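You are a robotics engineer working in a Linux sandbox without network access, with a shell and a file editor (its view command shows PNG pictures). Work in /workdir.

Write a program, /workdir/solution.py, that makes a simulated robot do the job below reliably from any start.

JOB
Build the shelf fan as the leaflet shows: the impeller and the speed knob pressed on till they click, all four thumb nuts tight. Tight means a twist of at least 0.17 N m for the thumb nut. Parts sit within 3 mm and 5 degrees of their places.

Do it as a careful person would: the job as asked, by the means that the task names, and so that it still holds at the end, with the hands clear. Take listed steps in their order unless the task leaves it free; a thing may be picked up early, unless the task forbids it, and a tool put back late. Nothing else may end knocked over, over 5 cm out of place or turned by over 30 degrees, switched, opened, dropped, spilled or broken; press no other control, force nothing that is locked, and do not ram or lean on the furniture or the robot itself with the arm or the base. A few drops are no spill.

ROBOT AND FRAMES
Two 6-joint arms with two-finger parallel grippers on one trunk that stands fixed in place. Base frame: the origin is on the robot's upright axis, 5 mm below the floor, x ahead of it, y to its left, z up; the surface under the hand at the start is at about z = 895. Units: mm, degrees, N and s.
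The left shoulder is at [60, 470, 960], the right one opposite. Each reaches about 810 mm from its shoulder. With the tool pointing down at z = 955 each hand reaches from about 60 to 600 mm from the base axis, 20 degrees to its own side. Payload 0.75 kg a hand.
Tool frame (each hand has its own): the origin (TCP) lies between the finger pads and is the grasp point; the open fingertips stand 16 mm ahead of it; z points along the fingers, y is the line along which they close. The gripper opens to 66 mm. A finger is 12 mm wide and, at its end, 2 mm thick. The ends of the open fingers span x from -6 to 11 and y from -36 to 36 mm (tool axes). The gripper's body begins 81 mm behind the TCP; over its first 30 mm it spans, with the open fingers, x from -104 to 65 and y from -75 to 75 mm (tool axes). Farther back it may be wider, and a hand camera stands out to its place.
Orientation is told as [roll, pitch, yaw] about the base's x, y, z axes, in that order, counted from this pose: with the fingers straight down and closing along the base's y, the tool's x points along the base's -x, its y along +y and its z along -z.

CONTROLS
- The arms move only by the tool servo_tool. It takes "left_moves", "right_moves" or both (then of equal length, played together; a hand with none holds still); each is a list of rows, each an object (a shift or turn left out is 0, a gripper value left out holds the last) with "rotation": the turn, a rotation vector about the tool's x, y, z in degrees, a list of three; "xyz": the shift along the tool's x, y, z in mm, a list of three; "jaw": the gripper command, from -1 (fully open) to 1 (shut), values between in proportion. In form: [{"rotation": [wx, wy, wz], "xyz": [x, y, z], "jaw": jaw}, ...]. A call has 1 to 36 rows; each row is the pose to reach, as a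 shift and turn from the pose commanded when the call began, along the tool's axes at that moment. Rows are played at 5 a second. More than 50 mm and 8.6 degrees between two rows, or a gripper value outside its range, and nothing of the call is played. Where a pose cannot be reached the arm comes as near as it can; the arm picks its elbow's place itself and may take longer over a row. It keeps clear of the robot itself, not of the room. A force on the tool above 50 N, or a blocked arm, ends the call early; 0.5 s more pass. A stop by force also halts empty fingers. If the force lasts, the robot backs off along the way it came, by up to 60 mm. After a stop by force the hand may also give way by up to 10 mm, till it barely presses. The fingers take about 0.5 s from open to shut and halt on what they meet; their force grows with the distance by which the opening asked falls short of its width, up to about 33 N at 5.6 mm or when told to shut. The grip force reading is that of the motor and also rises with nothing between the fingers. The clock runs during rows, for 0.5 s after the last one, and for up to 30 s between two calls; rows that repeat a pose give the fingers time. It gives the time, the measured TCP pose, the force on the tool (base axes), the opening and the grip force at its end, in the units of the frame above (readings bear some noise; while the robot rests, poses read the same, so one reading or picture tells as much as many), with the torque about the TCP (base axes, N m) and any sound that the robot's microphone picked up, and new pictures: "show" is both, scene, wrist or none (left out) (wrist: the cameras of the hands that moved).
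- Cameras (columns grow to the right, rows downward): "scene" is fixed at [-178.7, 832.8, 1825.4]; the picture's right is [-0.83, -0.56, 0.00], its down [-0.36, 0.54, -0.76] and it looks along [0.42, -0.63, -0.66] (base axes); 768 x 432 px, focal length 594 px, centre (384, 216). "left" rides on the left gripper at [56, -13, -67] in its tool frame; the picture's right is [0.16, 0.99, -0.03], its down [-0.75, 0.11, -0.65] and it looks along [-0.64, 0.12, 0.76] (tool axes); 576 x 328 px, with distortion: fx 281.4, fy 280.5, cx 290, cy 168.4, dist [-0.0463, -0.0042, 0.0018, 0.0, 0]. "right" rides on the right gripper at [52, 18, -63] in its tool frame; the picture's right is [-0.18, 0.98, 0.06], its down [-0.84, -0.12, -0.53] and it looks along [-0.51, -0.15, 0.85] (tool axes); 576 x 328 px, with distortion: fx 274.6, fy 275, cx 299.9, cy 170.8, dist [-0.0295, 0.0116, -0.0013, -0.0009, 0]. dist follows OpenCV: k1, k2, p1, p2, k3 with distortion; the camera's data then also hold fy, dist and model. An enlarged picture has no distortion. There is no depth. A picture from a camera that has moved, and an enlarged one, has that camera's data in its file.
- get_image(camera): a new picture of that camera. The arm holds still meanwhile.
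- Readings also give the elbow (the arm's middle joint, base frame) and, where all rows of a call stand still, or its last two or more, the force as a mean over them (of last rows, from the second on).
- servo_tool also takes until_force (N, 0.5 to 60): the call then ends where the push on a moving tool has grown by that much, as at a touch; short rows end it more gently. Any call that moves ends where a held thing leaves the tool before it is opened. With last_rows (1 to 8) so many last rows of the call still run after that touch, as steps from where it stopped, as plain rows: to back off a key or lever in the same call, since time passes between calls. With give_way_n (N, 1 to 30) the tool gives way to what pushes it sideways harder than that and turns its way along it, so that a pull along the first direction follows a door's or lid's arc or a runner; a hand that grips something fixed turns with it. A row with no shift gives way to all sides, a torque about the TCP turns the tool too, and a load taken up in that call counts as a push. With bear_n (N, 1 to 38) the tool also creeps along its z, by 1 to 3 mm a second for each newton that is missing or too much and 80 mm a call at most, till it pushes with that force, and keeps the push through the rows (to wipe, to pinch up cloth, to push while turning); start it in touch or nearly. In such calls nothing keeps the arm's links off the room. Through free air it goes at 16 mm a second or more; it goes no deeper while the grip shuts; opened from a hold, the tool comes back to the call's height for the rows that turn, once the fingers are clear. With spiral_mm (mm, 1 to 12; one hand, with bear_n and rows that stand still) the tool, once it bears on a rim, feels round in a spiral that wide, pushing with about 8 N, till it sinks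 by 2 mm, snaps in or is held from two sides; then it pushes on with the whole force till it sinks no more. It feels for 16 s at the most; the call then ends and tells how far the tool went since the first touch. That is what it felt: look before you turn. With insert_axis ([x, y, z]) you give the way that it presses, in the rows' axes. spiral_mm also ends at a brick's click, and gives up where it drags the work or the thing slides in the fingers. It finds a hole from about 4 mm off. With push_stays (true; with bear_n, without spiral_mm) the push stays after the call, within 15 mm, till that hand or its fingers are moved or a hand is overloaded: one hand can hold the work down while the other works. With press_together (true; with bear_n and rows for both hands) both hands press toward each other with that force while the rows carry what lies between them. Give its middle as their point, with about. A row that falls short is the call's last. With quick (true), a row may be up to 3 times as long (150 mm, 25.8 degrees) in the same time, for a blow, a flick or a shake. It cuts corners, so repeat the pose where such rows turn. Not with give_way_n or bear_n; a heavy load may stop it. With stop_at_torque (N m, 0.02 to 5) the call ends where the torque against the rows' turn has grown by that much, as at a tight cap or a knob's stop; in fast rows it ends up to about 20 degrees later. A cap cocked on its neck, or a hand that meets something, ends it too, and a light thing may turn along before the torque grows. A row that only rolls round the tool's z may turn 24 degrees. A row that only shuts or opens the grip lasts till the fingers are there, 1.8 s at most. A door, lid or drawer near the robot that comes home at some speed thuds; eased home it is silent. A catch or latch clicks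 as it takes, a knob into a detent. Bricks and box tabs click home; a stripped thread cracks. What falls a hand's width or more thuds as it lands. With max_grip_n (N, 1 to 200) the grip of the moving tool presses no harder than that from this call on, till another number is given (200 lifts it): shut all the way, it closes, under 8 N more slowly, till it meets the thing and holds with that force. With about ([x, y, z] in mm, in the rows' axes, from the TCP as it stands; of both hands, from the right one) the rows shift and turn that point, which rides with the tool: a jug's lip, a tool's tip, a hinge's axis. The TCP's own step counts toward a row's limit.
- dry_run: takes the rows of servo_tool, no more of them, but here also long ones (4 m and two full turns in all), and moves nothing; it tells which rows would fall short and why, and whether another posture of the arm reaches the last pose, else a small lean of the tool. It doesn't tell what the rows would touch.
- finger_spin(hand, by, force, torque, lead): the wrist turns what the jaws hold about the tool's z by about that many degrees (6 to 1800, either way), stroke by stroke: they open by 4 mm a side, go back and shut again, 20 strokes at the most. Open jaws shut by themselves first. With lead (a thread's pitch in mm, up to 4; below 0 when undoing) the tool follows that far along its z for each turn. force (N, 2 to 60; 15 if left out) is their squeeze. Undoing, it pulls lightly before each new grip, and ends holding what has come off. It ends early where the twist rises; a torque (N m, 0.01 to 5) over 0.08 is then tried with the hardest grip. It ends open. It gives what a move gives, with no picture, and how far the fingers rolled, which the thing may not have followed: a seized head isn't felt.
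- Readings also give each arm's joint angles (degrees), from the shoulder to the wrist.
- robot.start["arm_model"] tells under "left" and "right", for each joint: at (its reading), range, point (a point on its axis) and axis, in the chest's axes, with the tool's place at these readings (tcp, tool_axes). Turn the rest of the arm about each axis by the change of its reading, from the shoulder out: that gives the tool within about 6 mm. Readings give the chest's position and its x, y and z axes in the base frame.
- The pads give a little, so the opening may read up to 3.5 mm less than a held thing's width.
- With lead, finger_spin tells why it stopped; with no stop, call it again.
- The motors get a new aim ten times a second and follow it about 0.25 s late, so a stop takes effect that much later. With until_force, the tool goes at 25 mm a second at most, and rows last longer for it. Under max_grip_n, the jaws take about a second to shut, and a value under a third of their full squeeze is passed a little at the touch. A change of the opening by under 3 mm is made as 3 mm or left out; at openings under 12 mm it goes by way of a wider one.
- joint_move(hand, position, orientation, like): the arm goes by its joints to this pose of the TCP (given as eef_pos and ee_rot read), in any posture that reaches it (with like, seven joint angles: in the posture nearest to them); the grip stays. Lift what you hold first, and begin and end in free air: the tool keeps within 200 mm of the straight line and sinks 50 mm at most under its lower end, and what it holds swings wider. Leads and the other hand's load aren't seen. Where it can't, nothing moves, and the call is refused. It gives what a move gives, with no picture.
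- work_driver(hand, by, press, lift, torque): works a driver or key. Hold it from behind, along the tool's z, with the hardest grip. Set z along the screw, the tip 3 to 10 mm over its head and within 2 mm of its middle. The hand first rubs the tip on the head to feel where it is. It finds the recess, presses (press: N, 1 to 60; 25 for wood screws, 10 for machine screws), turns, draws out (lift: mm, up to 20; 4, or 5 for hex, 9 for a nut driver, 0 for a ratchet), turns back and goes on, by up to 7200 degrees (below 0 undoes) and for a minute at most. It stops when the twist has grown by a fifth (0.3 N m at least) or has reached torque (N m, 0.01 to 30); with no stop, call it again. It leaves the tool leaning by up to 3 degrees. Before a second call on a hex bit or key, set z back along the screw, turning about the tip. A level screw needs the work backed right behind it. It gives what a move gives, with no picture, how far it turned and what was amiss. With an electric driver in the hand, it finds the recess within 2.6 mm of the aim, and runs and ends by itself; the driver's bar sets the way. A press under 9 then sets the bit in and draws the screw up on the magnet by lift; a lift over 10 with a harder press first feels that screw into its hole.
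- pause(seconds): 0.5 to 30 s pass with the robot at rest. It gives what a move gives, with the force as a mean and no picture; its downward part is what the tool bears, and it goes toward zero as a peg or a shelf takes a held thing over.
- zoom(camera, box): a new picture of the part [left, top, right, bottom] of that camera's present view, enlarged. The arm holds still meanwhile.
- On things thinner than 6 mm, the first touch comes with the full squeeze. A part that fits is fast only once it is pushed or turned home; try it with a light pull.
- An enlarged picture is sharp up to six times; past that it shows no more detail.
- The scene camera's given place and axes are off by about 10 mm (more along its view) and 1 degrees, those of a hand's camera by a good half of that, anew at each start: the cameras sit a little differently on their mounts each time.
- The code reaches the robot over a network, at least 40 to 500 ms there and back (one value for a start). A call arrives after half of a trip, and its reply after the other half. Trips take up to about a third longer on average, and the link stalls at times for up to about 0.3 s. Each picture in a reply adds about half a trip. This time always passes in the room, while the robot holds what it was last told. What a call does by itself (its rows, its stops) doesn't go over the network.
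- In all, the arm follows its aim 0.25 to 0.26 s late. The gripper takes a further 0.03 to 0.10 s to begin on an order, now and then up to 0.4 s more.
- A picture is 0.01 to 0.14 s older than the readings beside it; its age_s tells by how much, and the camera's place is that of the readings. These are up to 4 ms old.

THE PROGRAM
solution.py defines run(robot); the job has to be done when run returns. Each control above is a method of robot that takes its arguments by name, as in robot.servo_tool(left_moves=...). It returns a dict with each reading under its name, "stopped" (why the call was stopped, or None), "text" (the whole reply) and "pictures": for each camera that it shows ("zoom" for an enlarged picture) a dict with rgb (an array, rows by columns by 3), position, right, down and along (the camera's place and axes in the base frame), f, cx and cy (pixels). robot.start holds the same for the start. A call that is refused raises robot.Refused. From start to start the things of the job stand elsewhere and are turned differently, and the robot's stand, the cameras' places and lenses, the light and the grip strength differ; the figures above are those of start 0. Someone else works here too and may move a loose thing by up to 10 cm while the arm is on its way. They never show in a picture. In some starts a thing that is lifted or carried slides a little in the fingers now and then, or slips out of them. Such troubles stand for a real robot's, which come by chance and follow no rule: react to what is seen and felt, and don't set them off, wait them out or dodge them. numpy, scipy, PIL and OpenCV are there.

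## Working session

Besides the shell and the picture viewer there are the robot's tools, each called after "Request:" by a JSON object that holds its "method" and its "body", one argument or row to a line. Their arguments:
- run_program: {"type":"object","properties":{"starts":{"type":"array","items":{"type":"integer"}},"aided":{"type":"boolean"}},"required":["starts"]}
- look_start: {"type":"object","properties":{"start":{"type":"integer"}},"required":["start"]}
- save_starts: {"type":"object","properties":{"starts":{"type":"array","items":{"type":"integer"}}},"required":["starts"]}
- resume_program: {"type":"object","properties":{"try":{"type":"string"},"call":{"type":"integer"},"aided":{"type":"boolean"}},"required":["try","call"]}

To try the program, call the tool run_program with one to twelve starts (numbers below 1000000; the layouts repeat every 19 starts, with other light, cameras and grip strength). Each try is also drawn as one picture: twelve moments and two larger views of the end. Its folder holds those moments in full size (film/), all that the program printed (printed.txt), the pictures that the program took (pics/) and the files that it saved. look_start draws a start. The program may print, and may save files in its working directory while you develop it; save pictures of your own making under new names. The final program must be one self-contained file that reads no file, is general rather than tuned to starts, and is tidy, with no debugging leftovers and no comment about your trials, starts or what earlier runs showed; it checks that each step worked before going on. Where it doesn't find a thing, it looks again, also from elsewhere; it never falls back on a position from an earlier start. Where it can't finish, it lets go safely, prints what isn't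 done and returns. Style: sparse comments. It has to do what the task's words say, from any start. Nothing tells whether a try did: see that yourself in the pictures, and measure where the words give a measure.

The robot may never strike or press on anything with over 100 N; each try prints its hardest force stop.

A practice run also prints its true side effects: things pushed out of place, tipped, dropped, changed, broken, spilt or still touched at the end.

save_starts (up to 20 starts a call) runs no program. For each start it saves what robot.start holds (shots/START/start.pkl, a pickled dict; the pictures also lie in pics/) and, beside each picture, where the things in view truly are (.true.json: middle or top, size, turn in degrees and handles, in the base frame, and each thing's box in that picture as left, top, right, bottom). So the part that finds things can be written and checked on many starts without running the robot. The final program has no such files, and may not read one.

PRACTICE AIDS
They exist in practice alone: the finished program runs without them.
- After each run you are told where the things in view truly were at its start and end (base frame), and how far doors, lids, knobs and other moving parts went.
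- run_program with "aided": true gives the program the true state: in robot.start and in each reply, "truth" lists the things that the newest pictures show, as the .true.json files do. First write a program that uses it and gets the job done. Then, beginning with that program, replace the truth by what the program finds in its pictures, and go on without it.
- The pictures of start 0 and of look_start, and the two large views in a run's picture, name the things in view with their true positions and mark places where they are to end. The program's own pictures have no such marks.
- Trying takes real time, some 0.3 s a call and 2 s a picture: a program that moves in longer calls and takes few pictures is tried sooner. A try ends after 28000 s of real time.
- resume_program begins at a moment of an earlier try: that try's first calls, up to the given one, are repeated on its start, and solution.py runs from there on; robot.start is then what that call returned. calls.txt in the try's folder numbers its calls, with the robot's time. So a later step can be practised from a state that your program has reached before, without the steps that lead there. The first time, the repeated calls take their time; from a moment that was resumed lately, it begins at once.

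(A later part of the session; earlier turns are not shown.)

Request:
{"method": "run_program", "body": {
  "starts": [152,153,154,155,156,157,158,159,160,161,162,163]
}}

```text
start 152: the program ran to its end; ended at 2673 s after 1492 calls; force stops 0; side effects: none; picture: runs/032_start152/film.png
truly, at the start (base frame, mm): fan frame middle [362.0, 34.0, 920.0], turned 171.0 degrees; finger guard middle [559.0, -202.0, 911.0], turned -25.0 degrees; spacer middle [497.0, 309.0, 908.0], turned -65.0 degrees; spacer middle [463.0, 355.0, 908.0], turned -67.0 degrees; spacer middle [623.0, 275.0, 904.0], turned 121.0 degrees; spacer middle [360.0, 378.0, 908.0], turned 135.0 degrees; fan impeller middle [420.0, 208.0, 916.0], turned 80.0 degrees; thumb nut middle [393.0, -197.0, 910.0], turned -109.0 degrees; thumb nut middle [417.0, -105.0, 910.0], turned -45.0 degrees; thumb nut middle [329.0, -139.0, 902.0], turned -83.0 degrees; speed knob middle [512.0, -302.0, 911.0], turned 86.0 degrees; shelf fan kit board middle [477.0, 35.0, 901.0], turned -92.0 degrees; wall plate middle [510.0, 35.0, 933.0], turned -92.0 degrees
truly, at the end (base frame, mm): fan frame middle [504.0, 72.0, 934.0], turned 178.0 degrees; finger guard middle [504.0, 72.0, 960.0], turned -2.0 degrees; spacer middle [458.0, 122.0, 911.0], turned -83.0 degrees; spacer middle [552.0, 21.0, 911.0], turned 132.0 degrees; fan impeller middle [504.0, 72.0, 936.0], turned 79.0 degrees; thumb nut middle [458.0, 122.0, 962.0], turned -139.0 degrees; thumb nut middle [555.0, 119.0, 962.0], turned -77.0 degrees; thumb nut middle [552.0, 21.0, 962.0], turned -148.0 degrees; thumb nut middle [455.0, 24.0, 962.0], turned 8.0 degrees; speed knob middle [502.0, -29.0, 936.0],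 turned 115.0 degrees; misting bottle middle [643.0, 594.0, 1009.0], turned 168.0 degrees
truly, parts that move: misting bottle trigger turns from 0 (shut) to 20 (open) degrees: -0 at the start, -0 to -0 on the way, -0 at the end
Trying again: the fingers did not get round the thumb nut.
The fan is built.

start 153: the program ran to its end; ended at 2099 s after 1252 calls; force stops 0; side effects: none; picture: runs/032_start153/film.png
truly, at the start (base frame, mm): fan frame middle [469.0, 222.0, 909.0], turned -79.0 degrees; finger guard middle [457.0, -155.0, 899.0], turned -16.0 degrees; spacer middle [289.0, 319.0, 896.0], turned 148.0 degrees; spacer middle [485.0, 366.0, 896.0], turned -30.0 degrees; spacer middle [492.0, 334.0, 896.0], turned -110.0 degrees; spacer middle [316.0, 445.0, 888.0], turned 162.0 degrees; fan impeller middle [331.0, 238.0, 905.0], turned -134.0 degrees; thumb nut middle [362.0, -171.0, 897.0], turned -37.0 degrees; thumb nut middle [334.0, -123.0, 897.0], turned 85.0 degrees; thumb nut middle [382.0, -239.0, 897.0], turned 145.0 degrees; thumb nut middle [293.0, -244.0, 897.0], turned -13.0 degrees; speed knob middle [528.0, -310.0, 899.0], turned -177.0 degrees; shelf fan kit board middle [415.0, 37.0, 889.0], turned -87.0 degrees; wall plate middle [449.0, 38.0, 922.0], turned -87.0 degrees; misting bottle middle [537.0, 607.0, 997.0], turned 173.0 degrees; fan leaflet middle [686.0, 92.0, 1015.0], turned -91.0 degrees
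truly, at the end (base frame, mm): fan frame middle [437.0, 81.0, 923.0], turned -87.0 degrees; finger guard middle [437.0, 81.0, 950.0], turned 4.0 degrees; spacer middle [491.0, 33.0, 899.0], turned 172.0 degrees; spacer middle [485.0, 135.0, 899.0], turned 135.0 degrees; fan impeller middle [437.0, 81.0, 925.0], turned -130.0 degrees; thumb nut middle [485.0, 135.0, 953.0], turned -108.0 degrees; thumb nut middle [491.0, 33.0, 953.0], turned -16.0 degrees; thumb nut middle [389.0, 27.0, 953.0], turned 40.0 degrees; thumb nut middle [383.0, 129.0, 953.0], turned -111.0 degrees; speed knob middle [443.0, -24.0, 925.0], turned -140.0 degrees; misting bottle middle [537.0, 607.0, 997.0], turned 173.0 degrees; seed cloth middle [361.0, 738.0, 891.0], its own corners [[213.0, 846.0, 880.0], [223.0, 638.0, 885.0], [513.0, 645.0, 883.0], [503.0, 824.0, 887.0]], 59% lying open; shelf fan kit board middle [406.0, 44.0, 889.0], turned -86.0 degrees
truly, parts that move: misting bottle trigger turns from 0 (shut) to 20 (open) degrees: -0 at the start, -0 to -0 on the way, -0 at the end
Trying again: the thumb nut is not where it was.
The fan is built.

start 154: the program ran to its end; ended at 3361 s after 1732 calls; force stops 0; side effects: none; picture: runs/032_start154/film.png
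truly, at the start (base frame, mm): fan frame middle [531.0, 107.0, 925.0], turned 97.0 degrees; finger guard middle [485.0, -273.0, 915.0], turned 79.0 degrees; spacer middle [519.0, 188.0, 912.0], turned 60.0 degrees; spacer middle [564.0, 241.0, 912.0], turned -148.0 degrees; spacer middle [328.0, 279.0, 904.0], turned 161.0 degrees; spacer middle [529.0, 258.0, 912.0], turned -74.0 degrees; fan impeller middle [387.0, 108.0, 921.0], turned -105.0 degrees; thumb nut middle [347.0, -310.0, 913.0], turned -65.0 degrees; thumb nut middle [375.0, -275.0, 913.0], turned 29.0 degrees; thumb nut middle [339.0, -269.0, 913.0], turned 12.0 degrees; thumb nut middle [533.0, -435.0, 913.0], turned 20.0 degrees; speed knob middle [373.0, -404.0, 915.0], turned -117.0 degrees; shelf fan kit board middle [440.0, -89.0, 905.0], turned -96.0 degrees; wall plate middle [474.0, -92.0, 938.0], turned -96.0 degrees
truly, at the end (base frame, mm): fan frame middle [474.0, -61.0, 939.0], turned 84.0 degrees; finger guard middle [474.0, -61.0, 966.0], turned 84.0 degrees; spacer middle [418.0, -106.0, 915.0], turned 54.0 degrees; spacer middle [530.0, -16.0, 915.0], turned 158.0 degrees; spacer middle [520.0, -117.0, 915.0], turned 152.0 degrees; spacer middle [429.0, -5.0, 915.0], turned -96.0 degrees; fan impeller middle [474.0, -61.0, 941.0], turned -127.0 degrees; thumb nut middle [520.0, -117.0, 969.0], turned 164.0 degrees; thumb nut middle [419.0, -106.0, 969.0], turned -98.0 degrees; thumb nut middle [429.0, -5.0, 969.0], turned -124.0 degrees; thumb nut middle [531.0, -15.0, 969.0], turned -43.0 degrees; speed knob middle [464.0, -165.0, 941.0], turned -93.0 degrees; seed cloth middle [490.0, 613.0, 907.0], its own corners [[359.0, 741.0, 896.0], [338.0, 534.0, 901.0], [627.0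, 498.0, 899.0], [643.0, 677.0, 903.0]], 59% lying open; wall plate middle [471.0, -95.0, 938.0], turned -96.0 degrees; misting bottle middle [645.0, 457.0, 1013.0], turned 164.0 degrees; shelf fan kit board middle [438.0, -91.0, 905.0], turned -96.0 degrees
truly, parts that move: misting bottle trigger turns from 0 (shut) to 20 (open) degrees: -0 at the start, -0 to -0 on the way, -0 at the end
The fan is built.

start 155: the program ran to its end; ended at 2977 s after 1610 calls; force stops 0; side effects: none; picture: runs/032_start155/film.png
truly, at the start (base frame, mm): fan frame middle [517.0, 151.0, 924.0], turned 94.0 degrees; finger guard middle [540.0, -212.0, 914.0], turned -94.0 degrees; spacer middle [570.0, 251.0, 911.0], turned 153.0 degrees; spacer middle [565.0, 304.0, 911.0], turned -82.0 degrees; spacer middle [428.0, 277.0, 911.0], turned 132.0 degrees; spacer middle [473.0, 385.0, 904.0], turned -54.0 degrees; fan impeller middle [396.0, 137.0, 920.0], turned 59.0 degrees; thumb nut middle [393.0, -187.0, 913.0], turned 153.0 degrees; thumb nut middle [418.0, -348.0, 913.0], turned -83.0 degrees; thumb nut middle [399.0, -214.0, 913.0], turned 103.0 degrees; thumb nut middle [474.0, -338.0, 913.0], turned 76.0 degrees; speed knob middle [442.0, -195.0, 914.0], turned 23.0 degrees; shelf fan kit board middle [490.0, -28.0, 904.0], turned -84.0 degrees; wall plate middle [523.0, -25.0, 937.0], turned -84.0 degrees
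truly, at the end (base frame, mm): fan frame middle [514.0, 9.0, 938.0], turned 96.0 degrees; finger guard middle [513.0, 10.0, 964.0], turned -84.0 degrees; spacer middle [568.0, -35.0, 914.0], turned 111.0 degrees; spacer middle [557.0, 64.0, 914.0], turned -86.0 degrees; spacer middle [469.0, -46.0, 914.0], turned 158.0 degrees; spacer middle [458.0, 53.0, 914.0], turned -62.0 degrees; fan impeller middle [514.0, 10.0, 940.0], turned 80.0 degrees; thumb nut middle [557.0, 64.0, 967.0], turned 11.0 degrees; thumb nut middle [469.0, -46.0, 967.0], turned 149.0 degrees; thumb nut middle [568.0, -35.0, 967.0], turned -64.0 degrees; thumb nut middle [458.0, 53.0, 967.0], turned -68.0 degrees; speed knob middle [525.0, -93.0, 940.0], turned 30.0 degrees; seed cloth middle [392.0, 668.0, 906.0], its own corners [[238.0, 766.0, 895.0], [260.0, 560.0, 900.0], [550.0, 585.0, 899.0], [528.0, 763.0, 902.0]], 59% lying open; misting bottle middle [576.0, 548.0, 1012.0], turned 176.0 degrees; misting bottle trigger middle [606.0, 546.0, 1082.0], turned to -0.0 degrees (shut 0.0, open 20.0)
truly, parts that move: misting bottle trigger turns from 0 (shut) to 20 (open) degrees: -0 at the start, -0 to -0 on the way, -0 at the end
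Trying again: the spacer is not where it was.
The fan is built.

start 156: the program ran to its end; ended at 2330 s after 1257 calls; force stops 0; side effects: none; picture: runs/032_start156/film.png
truly, at the start (base frame, mm): fan frame middle [470.0, 205.0, 908.0], turned 90.0 degrees; finger guard middle [425.0, -203.0, 898.0], turned 162.0 degrees; spacer middle [433.0, 330.0, 895.0], turned -135.0 degrees; spacer middle [299.0, 410.0, 888.0], turned -89.0 degrees; spacer middle [259.0, 320.0, 888.0], turned 173.0 degrees; spacer middle [456.0, 364.0, 895.0], turned 144.0 degrees; fan impeller middle [339.0, 190.0, 904.0], turned 92.0 degrees; thumb nut middle [257.0, -350.0, 889.0], turned -30.0 degrees; thumb nut middle [516.0, -148.0, 897.0], turned -72.0 degrees; thumb nut middle [303.0, -219.0, 897.0], turned 48.0 degrees; thumb nut middle [295.0, -256.0, 897.0], turned -98.0 degrees; speed knob middle [485.0, -309.0, 898.0], turned 14.0 degrees; shelf fan kit board middle [399.0, 24.0, 888.0], turned -91.0 degrees; wall plate middle [432.0, 24.0, 921.0], turned -91.0 degrees; fan leaflet middle [708.0, 34.0, 1015.0], turned -75.0 degrees
truly, at the end (base frame, mm): fan frame middle [431.0, 57.0, 922.0], turned 88.0 degrees; finger guard middle [431.0, 57.0, 947.0], turned 179.0 degrees; spacer middle [383.0, 107.0, 898.0], turned -158.0 degrees; spacer middle [482.0, 105.0, 898.0], turned -96.0 degrees; spacer middle [381.0, 9.0, 898.0], turned 143.0 degrees; fan impeller middle [431.0, 57.0, 924.0], turned 90.0 degrees; thumb nut middle [480.0, 7.0, 950.0], turned 154.0 degrees; thumb nut middle [481.0, 105.0, 950.0], turned 146.0 degrees; thumb nut middle [381.0, 9.0, 950.0], turned -129.0 degrees; thumb nut middle [383.0, 107.0, 950.0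], turned 122.0 degrees; speed knob middle [430.0, -44.0, 923.0], turned 44.0 degrees; germination pan middle [449.0, -367.0, 749.0], turned 89.0 degrees; germination kit board middle [449.0, -367.0, 721.0], turned 89.0 degrees; shelf fan kit board middle [399.0, 25.0, 888.0], turned -91.0 degrees
truly, parts that move: misting bottle trigger turns from 0 (shut) to 20 (open) degrees: -0 at the start, -0 to -0 on the way, -0 at the end
Trying again: the spacer is not where it was.
The fan is built.

start 157: the program ran to its end; ended at 2774 s after 1686 calls; force stops 0; side effects: none; picture: runs/032_start157/film.png
truly, at the start (base frame, mm): fan frame middle [603.0, 165.0, 917.0], turned 75.0 degrees; finger guard middle [526.0, -245.0, 907.0], turned 89.0 degrees; spacer middle [590.0, 261.0, 904.0], turned 19.0 degrees; spacer middle [530.0, 359.0, 897.0], turned -14.0 degrees; spacer middle [400.0, 278.0, 899.0], turned -92.0 degrees; spacer middle [618.0, 316.0, 904.0], turned -100.0 degrees; fan impeller middle [475.0, 184.0, 913.0], turned 123.0 degrees; thumb nut middle [408.0, -207.0, 906.0], turned -71.0 degrees; thumb nut middle [382.0, -129.0, 906.0], turned 126.0 degrees; thumb nut middle [385.0, -239.0, 906.0], turned 169.0 degrees; thumb nut middle [569.0, -390.0, 906.0], turned 93.0 degrees; speed knob middle [481.0, -350.0, 907.0], turned 173.0 degrees; shelf fan kit board middle [522.0, -26.0, 897.0], turned -96.0 degrees; wall plate middle [556.0, -30.0, 931.0], turned -96.0 degrees
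truly, at the end (base frame, mm): fan frame middle [556.0, 4.0, 931.0], turned 84.0 degrees; finger guard middle [556.0, 4.0, 958.0], turned 174.0 degrees; spacer middle [611.0, 49.0, 907.0], turned 29.0 degrees; spacer middle [601.0, -52.0, 907.0], turned -90.0 degrees; spacer middle [510.0, 59.0, 907.0], turned -120.0 degrees; fan impeller middle [556.0, 4.0, 933.0], turned 86.0 degrees; thumb nut middle [510.0, 59.0, 961.0], turned -128.0 degrees; thumb nut middle [611.0, 49.0, 961.0], turned 66.0 degrees; thumb nut middle [500.0, -42.0, 961.0], turned 102.0 degrees; thumb nut middle [601.0, -52.0, 961.0], turned 13.0 degrees; speed knob middle [545.0, -100.0, 933.0], turned -163.0 degrees; seed cloth middle [572.0, 675.0, 899.0], its own corners [[441.0, 803.0, 888.0], [420.0, 597.0, 893.0], [708.0, 561.0, 892.0], [725.0, 740.0, 895.0]], 59% lying open
truly, parts that move: misting bottle trigger turns from 0 (shut) to 20 (open) degrees: -0 at the start, -0 to -0 on the way, -0 at the end
Trying again: the spacer is not where it was.
The fan is built.

start 158: the program ran to its end; ended at 2549 s after 1514 calls; force stops 0; side effects: none; picture: runs/032_start158/film.png
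truly, at the start (base frame, mm): fan frame middle [511.0, 282.0, 921.0], turned 77.0 degrees; finger guard middle [542.0, -179.0, 911.0], turned 96.0 degrees; spacer middle [456.0, 390.0, 908.0], turned 109.0 degrees; spacer middle [554.0, 370.0, 908.0], turned 126.0 degrees; spacer middle [497.0, 396.0, 908.0], turned -107.0 degrees; spacer middle [305.0, 427.0, 908.0], turned -103.0 degrees; fan impeller middle [371.0, 279.0, 917.0], turned 52.0 degrees; thumb nut middle [359.0, -47.0, 910.0], turned 128.0 degrees; thumb nut middle [328.0, -108.0, 910.0], turned -57.0 degrees; thumb nut middle [321.0, -221.0, 910.0], turned 34.0 degrees; thumb nut middle [381.0, -251.0, 910.0], turned 105.0 degrees; speed knob middle [541.0, -271.0, 911.0], turned 157.0 degrees; shelf fan kit board middle [446.0, 75.0, 901.0], turned -88.0 degrees; wall plate middle [480.0, 76.0, 935.0], turned -88.0 degrees
truly, at the end (base frame, mm): fan frame middle [478.0, 112.0, 936.0], turned 92.0 degrees; finger guard middle [479.0, 111.0, 963.0], turned 92.0 degrees; spacer middle [528.0, 165.0, 911.0], turned 81.0 degrees; spacer middle [532.0, 62.0, 911.0], turned -153.0 degrees; spacer middle [429.0, 58.0, 911.0], turned -82.0 degrees; fan impeller middle [479.0, 112.0, 938.0], turned 39.0 degrees; thumb nut middle [531.0, 62.0, 966.0], turned 139.0 degrees; thumb nut middle [528.0, 166.0, 966.0], turned -18.0 degrees; thumb nut middle [428.0, 59.0, 966.0], turned 56.0 degrees; thumb nut middle [424.0, 162.0, 966.0], turned 153.0 degrees; speed knob middle [482.0, 6.0, 937.0], turned -171.0 degrees; misting bottle middle [575.0, 643.0, 1009.0], turned 172.0 degrees; shelf fan kit board middle [446.0, 75.0, 901.0], turned -88.0 degrees; misting bottle trigger middle [605.0, 639.0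, 1079.0], turned to -0.0 degrees (shut 0.0, open 20.0); seed cloth middle [401.0, 777.0, 903.0], its own corners [[254.0, 886.0, 892.0], [261.0, 679.0, 897.0], [551.0, 682.0, 895.0], [543.0, 861.0, 899.0]], 59% lying open
truly, parts that move: misting bottle trigger turns from 0 (shut) to 20 (open) degrees: -0 at the start, -0 to -0 on the way, -0 at the end
Trying again: the spacer is not where it was.
The fan is built.

start 159: the program ran to its end; ended at 2532 s after 1349 calls; force stops 0; side effects: none; picture: runs/032_start159/film.png
truly, at the start (base frame, mm): fan frame middle [538.0, 15.0, 916.0], turned 6.0 degrees; finger guard middle [538.0, -383.0, 906.0], turned 8.0 degrees; spacer middle [545.0, 138.0, 903.0], turned 15.0 degrees; spacer middle [467.0, 244.0, 895.0], turned -132.0 degrees; spacer middle [553.0, 108.0, 903.0], turned 180.0 degrees; spacer middle [533.0, 187.0, 903.0], turned -50.0 degrees; fan impeller middle [404.0, 25.0, 912.0], turned -44.0 degrees; thumb nut middle [353.0, -307.0, 905.0], turned 123.0 degrees; thumb nut middle [326.0, -337.0, 905.0], turned -178.0 degrees; thumb nut middle [355.0, -481.0, 905.0], turned -159.0 degrees; thumb nut middle [450.0, -499.0, 905.0], turned 20.0 degrees; speed knob middle [448.0, -383.0, 906.0], turned -53.0 degrees; shelf fan kit board middle [474.0, -169.0, 896.0], turned -96.0 degrees; wall plate middle [509.0, -173.0, 930.0], turned -96.0 degrees
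truly, at the end (base frame, mm): fan frame middle [510.0, -140.0, 931.0], turned -6.0 degrees; finger guard middle [510.0, -139.0, 959.0], turned -6.0 degrees; spacer middle [453.0, -187.0, 906.0], turned -35.0 degrees; spacer middle [568.0, -93.0, 906.0], turned 176.0 degrees; spacer middle [464.0, -82.0, 906.0], turned -170.0 degrees; spacer middle [557.0, -198.0, 906.0], turned -117.0 degrees; fan impeller middle [510.0, -140.0, 933.0], turned -66.0 degrees; thumb nut middle [558.0, -198.0, 962.0], turned 42.0 degrees; thumb nut middle [569.0, -93.0, 962.0], turned 121.0 degrees; thumb nut middle [464.0, -82.0, 962.0], turned 175.0 degrees; thumb nut middle [453.0, -187.0, 962.0], turned -2.0 degrees; speed knob middle [500.0, -247.0, 933.0], turned -44.0 degrees; seed cloth middle [528.0, 532.0, 897.0], its own corners [[397.0, 661.0, 887.0], [375.0, 454.0, 891.0], [664.0, 417.0, 890.0], [681.0, 596.0, 894.0]], 59% lying open; wall plate middle [507.0, -175.0, 930.0], turned -96.0 degrees; shelf fan kit board middle [473.0, -170.0, 896.0], turned -96.0 degrees; misting bottle middle [682.0, 375.0, 1004.0], turned 164.0 degrees
truly, parts that move: misting bottle trigger turns from 0 (shut) to 20 (open) degrees: -0 at the start, -0 to -0 on the way, -0 at the end
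The fan is built.

start 160: the program ran to its end; ended at 2734 s after 1574 calls; force stops 0; side effects: none; picture: runs/032_start160/film.png
truly, at the start (base frame, mm): fan frame middle [508.0, 127.0, 905.0], turned -179.0 degrees; finger guard middle [568.0, -244.0, 896.0], turned -85.0 degrees; spacer middle [593.0, 195.0, 886.0], turned 97.0 degrees; spacer middle [315.0, 308.0, 886.0], turned -109.0 degrees; spacer middle [324.0, 184.0, 893.0], turned 92.0 degrees; spacer middle [380.0, 294.0, 886.0], turned -160.0 degrees; fan impeller middle [389.0, 97.0, 902.0], turned 34.0 degrees; thumb nut middle [378.0, -279.0, 895.0], turned -21.0 degrees; thumb nut middle [446.0, -269.0, 895.0], turned -176.0 degrees; thumb nut middle [517.0, -381.0, 895.0], turned 141.0 degrees; thumb nut middle [602.0, -371.0, 895.0], turned -44.0 degrees; speed knob middle [398.0, -323.0, 896.0], turned -57.0 degrees; shelf fan kit board middle [475.0, -80.0, 886.0], turned -84.0 degrees; wall plate middle [507.0, -76.0, 919.0], turned -84.0 degrees
truly, at the end (base frame, mm): fan frame middle [488.0, -49.0, 919.0], turned -173.0 degrees; finger guard middle [488.0, -49.0, 945.0], turned -83.0 degrees; spacer middle [434.0, -7.0, 896.0], turned 107.0 degrees; spacer middle [446.0, -104.0, 896.0], turned -144.0 degrees; spacer middle [542.0, -92.0, 896.0], turned 65.0 degrees; spacer middle [530.0, 5.0, 896.0], turned 168.0 degrees; fan impeller middle [488.0, -49.0, 921.0], turned 27.0 degrees; thumb nut middle [445.0, -104.0, 947.0], turned 31.0 degrees; thumb nut middle [530.0, 5.0, 947.0], turned 32.0 degrees; thumb nut middle [542.0, -92.0, 947.0], turned 129.0 degrees; speed knob middle [500.0, -149.0, 921.0], turned -35.0 degrees; seed cloth middle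 [379.0, 617.0, 889.0], its own corners [[225.0, 715.0, 878.0], [247.0, 509.0, 883.0], [536.0, 533.0, 881.0], [515.0, 711.0, 885.0]], 59% lying open; misting bottle middle [563.0, 496.0, 995.0], turned 176.0 degrees; wall plate middle [492.0, -82.0, 919.0], turned -83.0 degrees; shelf fan kit board middle [460.0, -85.0, 886.0], turned -83.0 degrees
truly, parts that move: misting bottle trigger turns from 0 (shut) to 20 (open) degrees: -0 at the start, -0 to -0 on the way, -0 at the end
Trying again: the thumb nut is not in the fingers.
The fan is built.

start 161: the program ran to its end; ended at 2734 s after 1571 calls; force stops 0; side effects: none; picture: runs/032_start161/film.png
truly, at the start (base frame, mm): fan frame middle [558.0, 106.0, 913.0], turned 90.0 degrees; finger guard middle [590.0, -266.0, 904.0], turned 83.0 degrees; spacer middle [592.0, 221.0, 901.0], turned 164.0 degrees; spacer middle [374.0, 322.0, 894.0], turned 128.0 degrees; spacer middle [569.0, 196.0, 901.0], turned 56.0 degrees; spacer middle [418.0, 295.0, 894.0], turned -132.0 degrees; fan impeller middle [423.0, 69.0, 910.0], turned 16.0 degrees; thumb nut middle [650.0, -394.0, 903.0], turned -5.0 degrees; thumb nut middle [387.0, -336.0, 896.0], turned -104.0 degrees; thumb nut middle [502.0, -330.0, 903.0], turned -167.0 degrees; thumb nut middle [579.0, -422.0, 903.0], turned 50.0 degrees; speed knob middle [432.0, -271.0, 904.0], turned 47.0 degrees; shelf fan kit board middle [508.0, -84.0, 894.0], turned -85.0 degrees; wall plate middle [540.0, -81.0, 927.0], turned -85.0 degrees
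truly, at the end (base frame, mm): fan frame middle [534.0, -50.0, 927.0], turned 95.0 degrees; finger guard middle [535.0, -50.0, 953.0], turned 95.0 degrees; spacer middle [490.0, -103.0, 904.0], turned 124.0 degrees; spacer middle [588.0, -95.0, 904.0], turned 87.0 degrees; spacer middle [579.0, 3.0, 904.0], turned 62.0 degrees; spacer middle [481.0, -6.0, 904.0], turned -145.0 degrees; fan impeller middle [535.0, -50.0, 929.0], turned 5.0 degrees; thumb nut middle [588.0, -95.0, 956.0], turned -155.0 degrees; thumb nut middle [481.0, -6.0, 956.0], turned -47.0 degrees; thumb nut middle [490.0, -104.0, 956.0], turned 51.0 degrees; thumb nut middle [579.0, 3.0, 956.0], turned 171.0 degrees; speed knob middle [544.0, -151.0, 929.0], turned 54.0 degrees; seed cloth middle [429.0, 615.0, 896.0], its own corners [[277.0, 717.0, 886.0], [294.0, 510.0, 890.0], [584.0, 527.0, 889.0], [568.0, 706.0, 892.0]], 59% lying open; misting bottle middle [610.0, 490.0, 1002.0], turned 175.0 degrees; misting bottle trigger middle [640.0, 487.0, 1072.0], turned to -0.0 degrees (shut 0.0, open 20.0); wall plate middle [538.0, -83.0, 927.0], turned -85.0 degrees
truly, parts that move: misting bottle trigger turns from 0 (shut) to 20 (open) degrees: -0 at the start, -0 to -0 on the way, -0 at the end
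The fan is built.

start 162: the program ran to its end; ended at 3307 s after 1589 calls; force stops 0; side effects: fn nut1 on the floor; picture: runs/032_start162/film.png
truly, at the start (base frame, mm): fan frame middle [459.0, 46.0, 919.0], turned 152.0 degrees; finger guard middle [566.0, -372.0, 908.0], turned 64.0 degrees; spacer middle [541.0, 99.0, 906.0], turned 59.0 degrees; spacer middle [538.0, 228.0, 898.0], turned -6.0 degrees; spacer middle [604.0, 100.0, 906.0], turned 99.0 degrees; spacer middle [425.0, 244.0, 898.0], turned 51.0 degrees; fan impeller middle [597.0, 1.0, 915.0], turned -126.0 degrees; thumb nut middle [471.0, -333.0, 907.0], turned 118.0 degrees; thumb nut middle [365.0, -399.0, 907.0], turned -90.0 degrees; thumb nut middle [431.0, -365.0, 907.0], turned 4.0 degrees; thumb nut middle [480.0, -458.0, 907.0], turned -1.0 degrees; speed knob middle [476.0, -423.0, 909.0], turned 70.0 degrees; shelf fan kit board middle [512.0, -178.0, 898.0], turned -94.0 degrees; wall plate middle [546.0, -181.0, 932.0], turned -94.0 degrees
truly, at the end (base frame, mm): fan frame middle [520.0, -156.0, 933.0], turned 177.0 degrees; finger guard middle [520.0, -156.0, 960.0], turned 88.0 degrees; spacer middle [467.0, -204.0, 909.0], turned 56.0 degrees; spacer middle [570.0, -209.0, 909.0], turned -68.0 degrees; spacer middle [471.0, -102.0, 909.0], turned 86.0 degrees; spacer middle [574.0, -107.0, 909.0], turned 2.0 degrees; fan impeller middle [520.0, -156.0, 935.0], turned -144.0 degrees; thumb nut middle [574.0, -106.0, 963.0], turned 93.0 degrees; thumb nut middle [570.0, -209.0, 963.0], turned -54.0 degrees; thumb nut middle [472.0, -102.0, 963.0], turned -68.0 degrees; speed knob middle [456.0, -432.0, 909.0], turned 72.0 degrees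; seed cloth middle [536.0, 524.0, 900.0], its own corners [[401.0, 648.0, 890.0], [387.0, 440.0, 894.0], [677.0, 415.0, 893.0], [687.0, 594.0, 896.0]], 59% lying open; wall plate middle [519.0, -190.0, 932.0], turned -92.0 degrees; shelf fan kit board middle [486.0, -187.0, 898.0], turned -92.0 degrees; misting bottle middle [697.0, 374.0, 1006.0], turned 166.0 degrees
truly, parts that move: misting bottle trigger turns from 0 (shut) to 20 (open) degrees: -0 at the start, -0 to -0 on the way, -0 at the end
Trying again: the spacer is not where it was.
Trying again: the right arm was stopped on its way.
Stopped: a thumb nut was not found.
Not fitted: thumb nut, speed knob.

start 163: the program ran to its end; ended at 2799 s after 1661 calls; force stops 0; side effects: none; picture: runs/032_start163/film.png
truly, at the start (base frame, mm): fan frame middle [565.0, 154.0, 918.0], turned -83.0 degrees; finger guard middle [557.0, -248.0, 908.0], turned 105.0 degrees; spacer middle [384.0, 227.0, 905.0], turned -176.0 degrees; spacer middle [529.0, 335.0, 898.0], turned 96.0 degrees; spacer middle [367.0, 302.0, 905.0], turned -68.0 degrees; spacer middle [514.0, 268.0, 905.0], turned 22.0 degrees; fan impeller middle [434.0, 130.0, 914.0], turned -75.0 degrees; thumb nut middle [432.0, -221.0, 907.0], turned -47.0 degrees; thumb nut middle [365.0, -361.0, 900.0], turned 50.0 degrees; thumb nut middle [393.0, -238.0, 907.0], turned -35.0 degrees; thumb nut middle [458.0, -432.0, 899.0], turned -67.0 degrees; speed knob middle [634.0, -371.0, 908.0], turned -12.0 degrees; shelf fan kit board middle [501.0, -46.0, 898.0], turned -89.0 degrees; wall plate middle [535.0, -45.0, 931.0], turned -89.0 degrees
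truly, at the end (base frame, mm): fan frame middle [533.0, -13.0, 932.0], turned -89.0 degrees; finger guard middle [532.0, -12.0, 959.0], turned 91.0 degrees; spacer middle [482.0, 36.0, 908.0], turned 169.0 degrees; spacer middle [484.0, -65.0, 908.0], turned 84.0 degrees; spacer middle [584.0, -62.0, 908.0], turned -113.0 degrees; spacer middle [582.0, 38.0, 908.0], turned -21.0 degrees; fan impeller middle [533.0, -13.0, 934.0], turned -105.0 degrees; thumb nut middle [584.0, -63.0, 961.0], turned -43.0 degrees; thumb nut middle [483.0, -65.0, 961.0], turned 48.0 degrees; thumb nut middle [582.0, 38.0, 961.0], turned -59.0 degrees; thumb nut middle [481.0, 36.0, 961.0], turned -96.0 degrees; speed knob middle [535.0, -117.0, 934.0], turned 19.0 degrees; seed cloth middle [466.0, 657.0, 900.0], its own corners [[321.0, 768.0, 889.0], [325.0, 560.0, 894.0], [616.0, 560.0, 893.0], [610.0, 739.0, 896.0]], 59% lying open; misting bottle middle [639.0, 521.0, 1006.0], turned 171.0 degrees; germination pan middle [565.0, -435.0, 759.0], turned 91.0 degrees
truly, parts that move: misting bottle trigger turns from 0 (shut) to 20 (open) degrees: -0 at the start, -0 to -0 on the way, -0 at the end
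The fan is built.
```

```bash
cd /workdir && ls runs/032_start162 && ls runs/032_start162/pics | wc -l && head -c 1500 runs/032_start162/calls.txt && echo ... && grep -n -i "stop" runs/032_start162/calls.txt | cut -c1-260 | tail -40
```

```text
calls.txt
film
film.png
pics
printed.txt
solution.py
684
1 2.9 s servo_tool
2 3.0 s get_image
3 3.4 s get_image
4 5.2 s servo_tool
5 5.3 s get_image
6 5.6 s get_image
7 7.8 s servo_tool
8 7.9 s get_image
9 8.2 s get_image
10 10.8 s servo_tool
11 11.0 s get_image
12 11.3 s get_image
13 13.5 s servo_tool
14 13.7 s get_image
15 13.9 s get_image
16 16.7 s servo_tool
17 16.9 s get_image
18 17.2 s get_image
19 19.0 s servo_tool
20 19.2 s get_image
21 19.4 s get_image
22 22.1 s servo_tool
23 22.2 s get_image
24 22.5 s get_image
25 24.3 s servo_tool
26 24.5 s get_image
27 24.8 s get_image
28 27.0 s servo_tool
29 27.1 s get_image
30 27.4 s get_image
31 30.0 s servo_tool
32 30.2 s get_image
33 30.4 s get_image
34 32.6 s servo_tool
35 32.8 s get_image
36 33.1 s get_image
37 35.9 s servo_tool
38 36.1 s get_image
39 36.4 s get_image
40 38.1 s servo_tool
41 38.3 s get_image
42 38.6 s get_image
43 58.2 s servo_tool
44 60.1 s servo_tool
45 62.0 s servo_tool
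46 95.4 s servo_tool
47 99.0 s servo_tool
48 99.1 s zoom
49 103.2 s servo_tool
50 103.3 s zoom
51 108.2 s servo_tool
52 113.3 s servo_tool
53 113.6 s zoom
54 118.4 s servo_tool
55 118.6 s zoom
56 132.1 s servo_tool
57 132.3 s zoom
58 136.7 s servo_tool
59 136.8 s zoom
60 142.8 s servo_tool
61 143.0 s zoom
62 145.4 s servo_tool
63 147.1 s servo_tool
64 148.6 s servo_tool
65 149.9 s servo_tool
66 151.0 s servo_tool
67 152.5 s servo_tool
68 152.7 s zoom
69 160.8 s servo_tool
70 161.7 s servo_tool
71 161.9 s zoom
72 163.5 s servo_tool
73 164.8 s servo_tool
74 166.2 s servo_tool
75 167.5 s servo_too...
```

View /workdir/runs/032_start162/film.png

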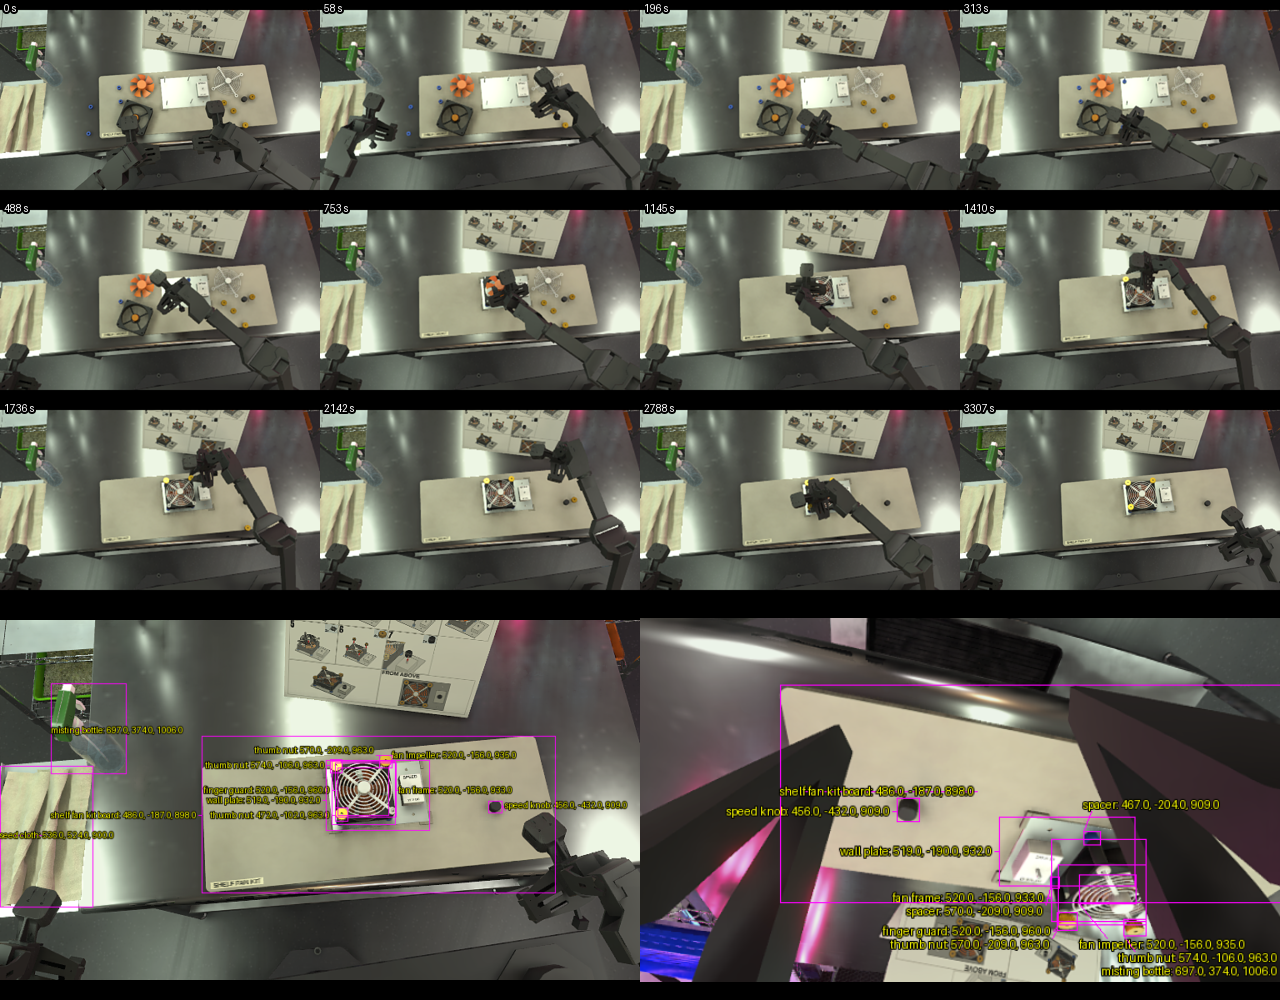

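```bash
cd /workdir && cat mont.py | head -40; awk '$2>1700 && $2<2200' runs/032_start162/calls.txt | awk '{printf "%s:%s:%s ", $1,$2,$4}' | sed 's/servo_tool/S/g; s/get_image/I/g' | fold -w 220; echo; ls runs/032_start162/pics | grep png | tr '\n' ' ' | fold -w 220 | tail -20; cat runs/032_start162/pics/$(ls runs/032_start162/pics | grep json | sed -n 200p)
```

```text
import sys,glob
from PIL import Image,ImageDraw
def mont(files,out,cols=3,w=576):
    ims=[Image.open(f).convert('RGB') if isinstance(f,str) else Image.fromarray(f) for f in files]
    h=max(int(m.size[1]*w/m.size[0]) for m in ims)
    W=Image.new('RGB',(w*min(cols,len(ims)),h*((len(ims)+cols-1)//cols)))
    for i,m in enumerate(ims):
        m=m.resize((w,int(m.size[1]*w/m.size[0])),Image.LANCZOS)
        if isinstance(files[i],str): ImageDraw.Draw(m).text((3,3),files[i].split('/')[-1][:-4],fill=(0,255,0))
        W.paste(m,((i%cols)*w,(i//cols)*h))
    W.save(out)
if __name__=='__main__':
    d=sys.argv[1];cols=int(sys.argv[2]);w=int(sys.argv[3])
    fs=sorted(glob.glob(d+'/*.png'),key=lambda f:(int(f.split('/')[-1].split('_')[0]),f))
    sel=[]
    for a in sys.argv[4:]:
        lo,hi=(a.split('-')+[a])[:2]
        sel+=[f for f in fs if int(lo)<=int(f.split('/')[-1].split('_')[0])<=int(hi)]
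    mont(sel,'/workdir/pics/m.png',cols,w)
938:1702.2:S 939:1703.5:S 940:1704.6:S 941:1705.5:S 942:1709.2:S 943:1710.1:S 944:1711.2:S 945:1715.2:S 946:1715.3:zoom 947:1717.1:S 948:1718.7:S 949:1719.8:S 950:1720.7:S 951:1724.4:S 952:1725.3:S 953:1726.4:S 954:1730.
3:S 955:1730.5:zoom 956:1732.5:S 957:1733.9:S 958:1735.2:S 959:1736.3:S 960:1737.2:S 961:1740.9:S 962:1741.8:S 963:1742.9:S 964:1746.8:S 965:1747.0:zoom 966:1749.0:S 967:1750.5:S 968:1751.6:S 969:1752.6:S 970:1756.3:S 97
1:1757.2:S 972:1758.3:S 973:1762.2:S 974:1762.6:zoom 975:1764.6:S 976:1766.2:S 977:1767.5:S 978:1768.5:S 979:1769.4:S 980:1773.1:S 981:1774.0:S 982:1775.1:S 983:1779.0:S 984:1779.2:zoom 985:1781.2:S 986:1782.5:S 987:1783
.6:S 988:1784.5:S 989:1788.2:S 990:1789.3:S 991:1790.2:S 992:1794.1:S 993:1794.3:zoom 994:1796.3:S 995:1797.7:S 996:1799.0:S 997:1800.1:S 998:1801.0:S 999:1804.7:S 1000:1805.6:S 1001:1806.7:S 1002:1810.6:S 1003:1810.8:zo
om 1004:1812.8:S 1005:1814.2:S 1006:1815.5:S 1007:1816.9:S 1008:1818.2:S 1009:1819.4:S 1010:1820.3:S 1011:1822.6:S 1012:1823.5:S 1013:1824.5:S 1014:1827.7:S 1015:1827.8:zoom 1016:1829.2:S 1017:1831.2:S 1018:1832.5:S 1019
:1833.5:S 1020:1834.5:S 1021:1841.0:S 1022:1841.9:S 1023:1842.8:S 1024:1845.7:S 1025:1845.9:zoom 1026:1847.9:S 1027:1849.2:S 1028:1850.5:S 1029:1851.8:S 1030:1852.9:S 1031:1853.8:S 1032:1855.6:S 1033:1856.5:S 1034:1858.7
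:S 1035:1859.5:S 1036:1860.6:S 1037:1863.2:S 1038:1863.3:zoom 1039:1865.4:S 1040:1866.7:S 1041:1867.8:S 1042:1868.7:S 1043:1870.9:S 1044:1871.9:S 1045:1874.0:S 1046:1874.8:S 1047:1875.9:S 1048:1878.4:S 1049:1878.6:zoom 1
050:1880.6:S 1051:1882.0:S 1052:1883.1:S 1053:1884.0:S 1054:1886.2:S 1055:1887.2:S 1056:1889.2:S 1057:1890.2:S 1058:1891.3:S 1059:1892.7:S 1060:1896.7:S 1061:1896.8:zoom 1062:1898.0:zoom 1063:1903.5:S 1064:1903.7:zoom 10
65:1908.1:S 1066:1908.4:zoom 1067:1912.5:S 1068:1912.7:zoom 1069:1915.1:S 1070:1916.8:S 1071:1918.1:S 1072:1919.4:S 1073:1920.5:S 1074:1922.0:S 1075:1923.6:S 1076:1924.5:S 1077:1928.2:S 1078:1928.4:zoom 1079:1933.0:S 108
0:1933.1:zoom 1081:1939.2:S 1082:1939.4:I 1083:1943.4:S 1084:1943.6:I 1085:1947.6:S 1086:1947.8:I 1087:1957.9:S 1088:1958.1:I 1089:1962.1:S 1090:1962.3:I 1091:1966.3:S 1092:1966.5:I 1093:1976.2:S 1094:1976.3:I 1095:1980.
4:S 1096:1980.6:I 1097:1984.4:S 1098:1984.6:I 1099:1992.5:S 1100:1992.8:I 1101:1996.7:S 1102:1996.9:I 1103:2000.7:S 1104:2000.9:I 1105:2010.9:S 1106:2011.1:I 1107:2015.3:S 1108:2015.5:I 1109:2019.5:S 1110:2019.7:I 1111:2
031.4:S 1112:2031.6:I 1113:2035.6:S 1114:2035.8:I 1115:2039.6:S 1116:2039.9:I 1117:2055.8:S 1118:2056.0:I 1119:2060.0:S 1120:2060.2:I 1121:2064.0:S 1122:2064.2:I 1123:2075.5:S 1124:2077.2:S 1125:2077.3:I 1126:2081.3:S 11
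27:2081.5:I 1128:2085.3:S 1129:2085.5:I 1130:2091.5:S 1131:2091.7:I 1132:2095.7:S 1133:2095.8:I 1134:2099.7:S 1135:2099.8:I 1136:2108.2:S 1137:2108.4:I 1138:2112.4:S 1139:2112.6:I 1140:2116.4:S 1141:2116.6:I 1142:2142.1:
S 1143:2142.3:I 1144:2146.2:S 1145:2146.4:I 1146:2150.2:S 1147:2150.3:I 1148:2169.0:S 1149:2169.2:I 1150:2173.2:S 1151:2173.4:I 1152:2177.2:S 1153:2177.4:I 1154:2185.1:S 1155:2185.3:I 1156:2189.4:S 1157:2189.6:I 1158:219
3.6:S 1159:2193.8:I 
.png 064_zoom.png 066_zoom.png 069_zoom.png 071_zoom.png 074_zoom.png 082_zoom.png 086_zoom.png 1003_zoom.png 100_zoom.png 1012_zoom.png 1023_zoom.png 102_zoom.png 1032_zoom.png 1042_zoom.png 1051_zoom.png 105_zoom.png 1
061_zoom.png 1074_zoom.png 1084_zoom.png 1097_zoom.png 1108_zoom.png 1120_zoom.png 1121_zoom.png 1123_zoom.png 1125_zoom.png 1127_zoom.png 1138_zoom.png 1140_zoom.png 1142_right.png 1144_right.png 1146_right.png 1148_rig
ht.png 114_zoom.png 1150_right.png 1152_right.png 1154_right.png 1156_right.png 1158_right.png 1160_right.png 1162_right.png 1164_right.png 1166_right.png 1168_right.png 1170_right.png 1173_right.png 1175_right.png 1177_
right.png 1179_right.png 1181_right.png 1183_right.png 1186_right.png 1188_right.png 1190_right.png 1192_right.png 1194_right.png 1196_right.png 1198_right.png 1200_right.png 1202_right.png 1205_right.png 1207_right.png 
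1209_right.png 1211_right.png 1213_right.png 1215_right.png 1217_right.png 1219_right.png 1221_right.png 1223_right.png 1225_right.png 1227_right.png 1229_right.png 1231_right.png 1233_right.png 1236_right.png 1238_right
.png 1240_right.png 1243_left.png 1245_left.png 1247_left.png 1249_left.png 1251_left.png 1253_left.png 1255_left.png 1257_left.png 1259_left.png 1261_left.png 1263_left.png 1265_left.png 1267_left.png 1269_left.png 1271
_left.png 1274_left.png 1276_left.png 1278_left.png 1281_zoom.png 1283_zoom.png 1285_zoom.png 1294_zoom.png 1303_zoom.png 1304_zoom.png 1306_zoom.png 1318_zoom.png 1329_zoom.png 132_zoom.png 1338_zoom.png 133_zoom.png 13
49_zoom.png 1358_zoom.png 1367_zoom.png 1379_zoom.png 137_zoom.png 1388_zoom.png 1399_zoom.png 139_zoom.png 1408_zoom.png 1418_zoom.png 141_zoom.png 1429_zoom.png 1440_zoom.png 1449_zoom.png 1458_zoom.png 1469_zoom.png 1
478_zoom.png 1493_zoom.png 149_zoom.png 1506_zoom.png 151_zoom.png 1520_zoom.png 1521_zoom.png 1523_right.png 1525_right.png 1527_right.png 1529_right.png 1531_right.png 1533_right.png 1535_right.png 1537_right.png 1539_
right.png 1541_right.png 1543_right.png 1545_right.png 1547_right.png 1549_right.png 1551_right.png 1553_right.png 1555_right.png 1557_right.png 1559_right.png 1561_right.png 1563_right.png 1565_right.png 1568_right.png 
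1570_right.png 1572_right.png 1574_right.png 1576_right.png 1578_right.png 1580_right.png 1582_right.png 1585_right.png 1587_right.png 1589_right.png 1591_right.png 1593_right.png 1595_right.png 1597_right.png 1599_right
.png 1601_right.png 1604_right.png 1606_right.png 1608_right.png 1610_right.png 1612_right.png 1614_right.png 1616_right.png 1618_right.png 1620_right.png 1623_left.png 1625_left.png 1627_left.png 1629_left.png 1631_left
.png 1633_left.png 1635_left.png 1637_left.png 1639_left.png 163_zoom.png 1642_left.png 1644_left.png 1646_left.png 1648_left.png 1650_left.png 1652_left.png 1654_left.png 1656_left.png 1658_left.png 165_zoom.png 167_zoo
m.png 175_zoom.png 194_zoom.png 195_zoom.png 198_zoom.png 201_zoom.png 203_zoom.png 211_zoom.png 222_zoom.png 225_zoom.png 227_zoom.png 232_zoom.png 234_zoom.png 237_right.png 239_right.png 241_right.png 243_zoom.png 245
_zoom.png 248_zoom.png 250_zoom.png 252_zoom.png 260_zoom.png 281_zoom.png 282_zoom.png 285_zoom.png 287_zoom.png 289_zoom.png 296_zoom.png 298_zoom.png 311_zoom.png 313_zoom.png 315_zoom.png 323_zoom.png 342_zoom.png 34
3_zoom.png 347_zoom.png 349_zoom.png 352_zoom.png 363_zoom.png 380_zoom.png 381_zoom.png 385_zoom.png 387_zoom.png 390_zoom.png 402_zoom.png 418_zoom.png 419_zoom.png 433_zoom.png 434_zoom.png 436_zoom.png 438_zoom.png 4
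40_zoom.png 447_zoom.png 467_zoom.png 468_zoom.png 470_zoom.png 472_zoom.png 474_zoom.png 486_zoom.png 496_zoom.png 497_zoom.png 499_zoom.png 509_zoom.png 520_zoom.png 530_zoom.png 542_zoom.png 553_zoom.png 565_zoom.png 
578_zoom.png 590_zoom.png 604_zoom.png 616_zoom.png 625_zoom.png 637_zoom.png 647_zoom.png 656_zoom.png 665_zoom.png 676_zoom.png 687_zoom.png 696_zoom.png 705_zoom.png 714_zoom.png 731_zoom.png 740_zoom.png 750_zoom.png
 759_zoom.png 775_zoom.png 792_zoom.png 801_zoom.png 814_zoom.png 826_zoom.png 838_zoom.png 839_zoom.png 841_zoom.png 843_zoom.png 845_zoom.png 859_zoom.png 874_zoom.png 875_zoom.png 877_zoom.png 893_zoom.png 902_zoom.pn
g 912_zoom.png 921_zoom.png 930_zoom.png 942_zoom.png 952_zoom.png 961_zoom.png 973_zoom.png 985_zoom.png 994_zoom.png {"position": [547.3, -324.4, 1074.2], "right": [-0.9241, 0.3819, -0.0095], "down": [0.2414, 0.6031, 0.7603], "along": [0.296, 0.7004, -0.6496], "f": 262.1, "cx": 288.1, "cy": 154.2, "fy": 263.2, "dist": [-0.0474, -0.0009, 0.0, 0.0006, 0], "model": "radial", "age_s": 0.042}
```

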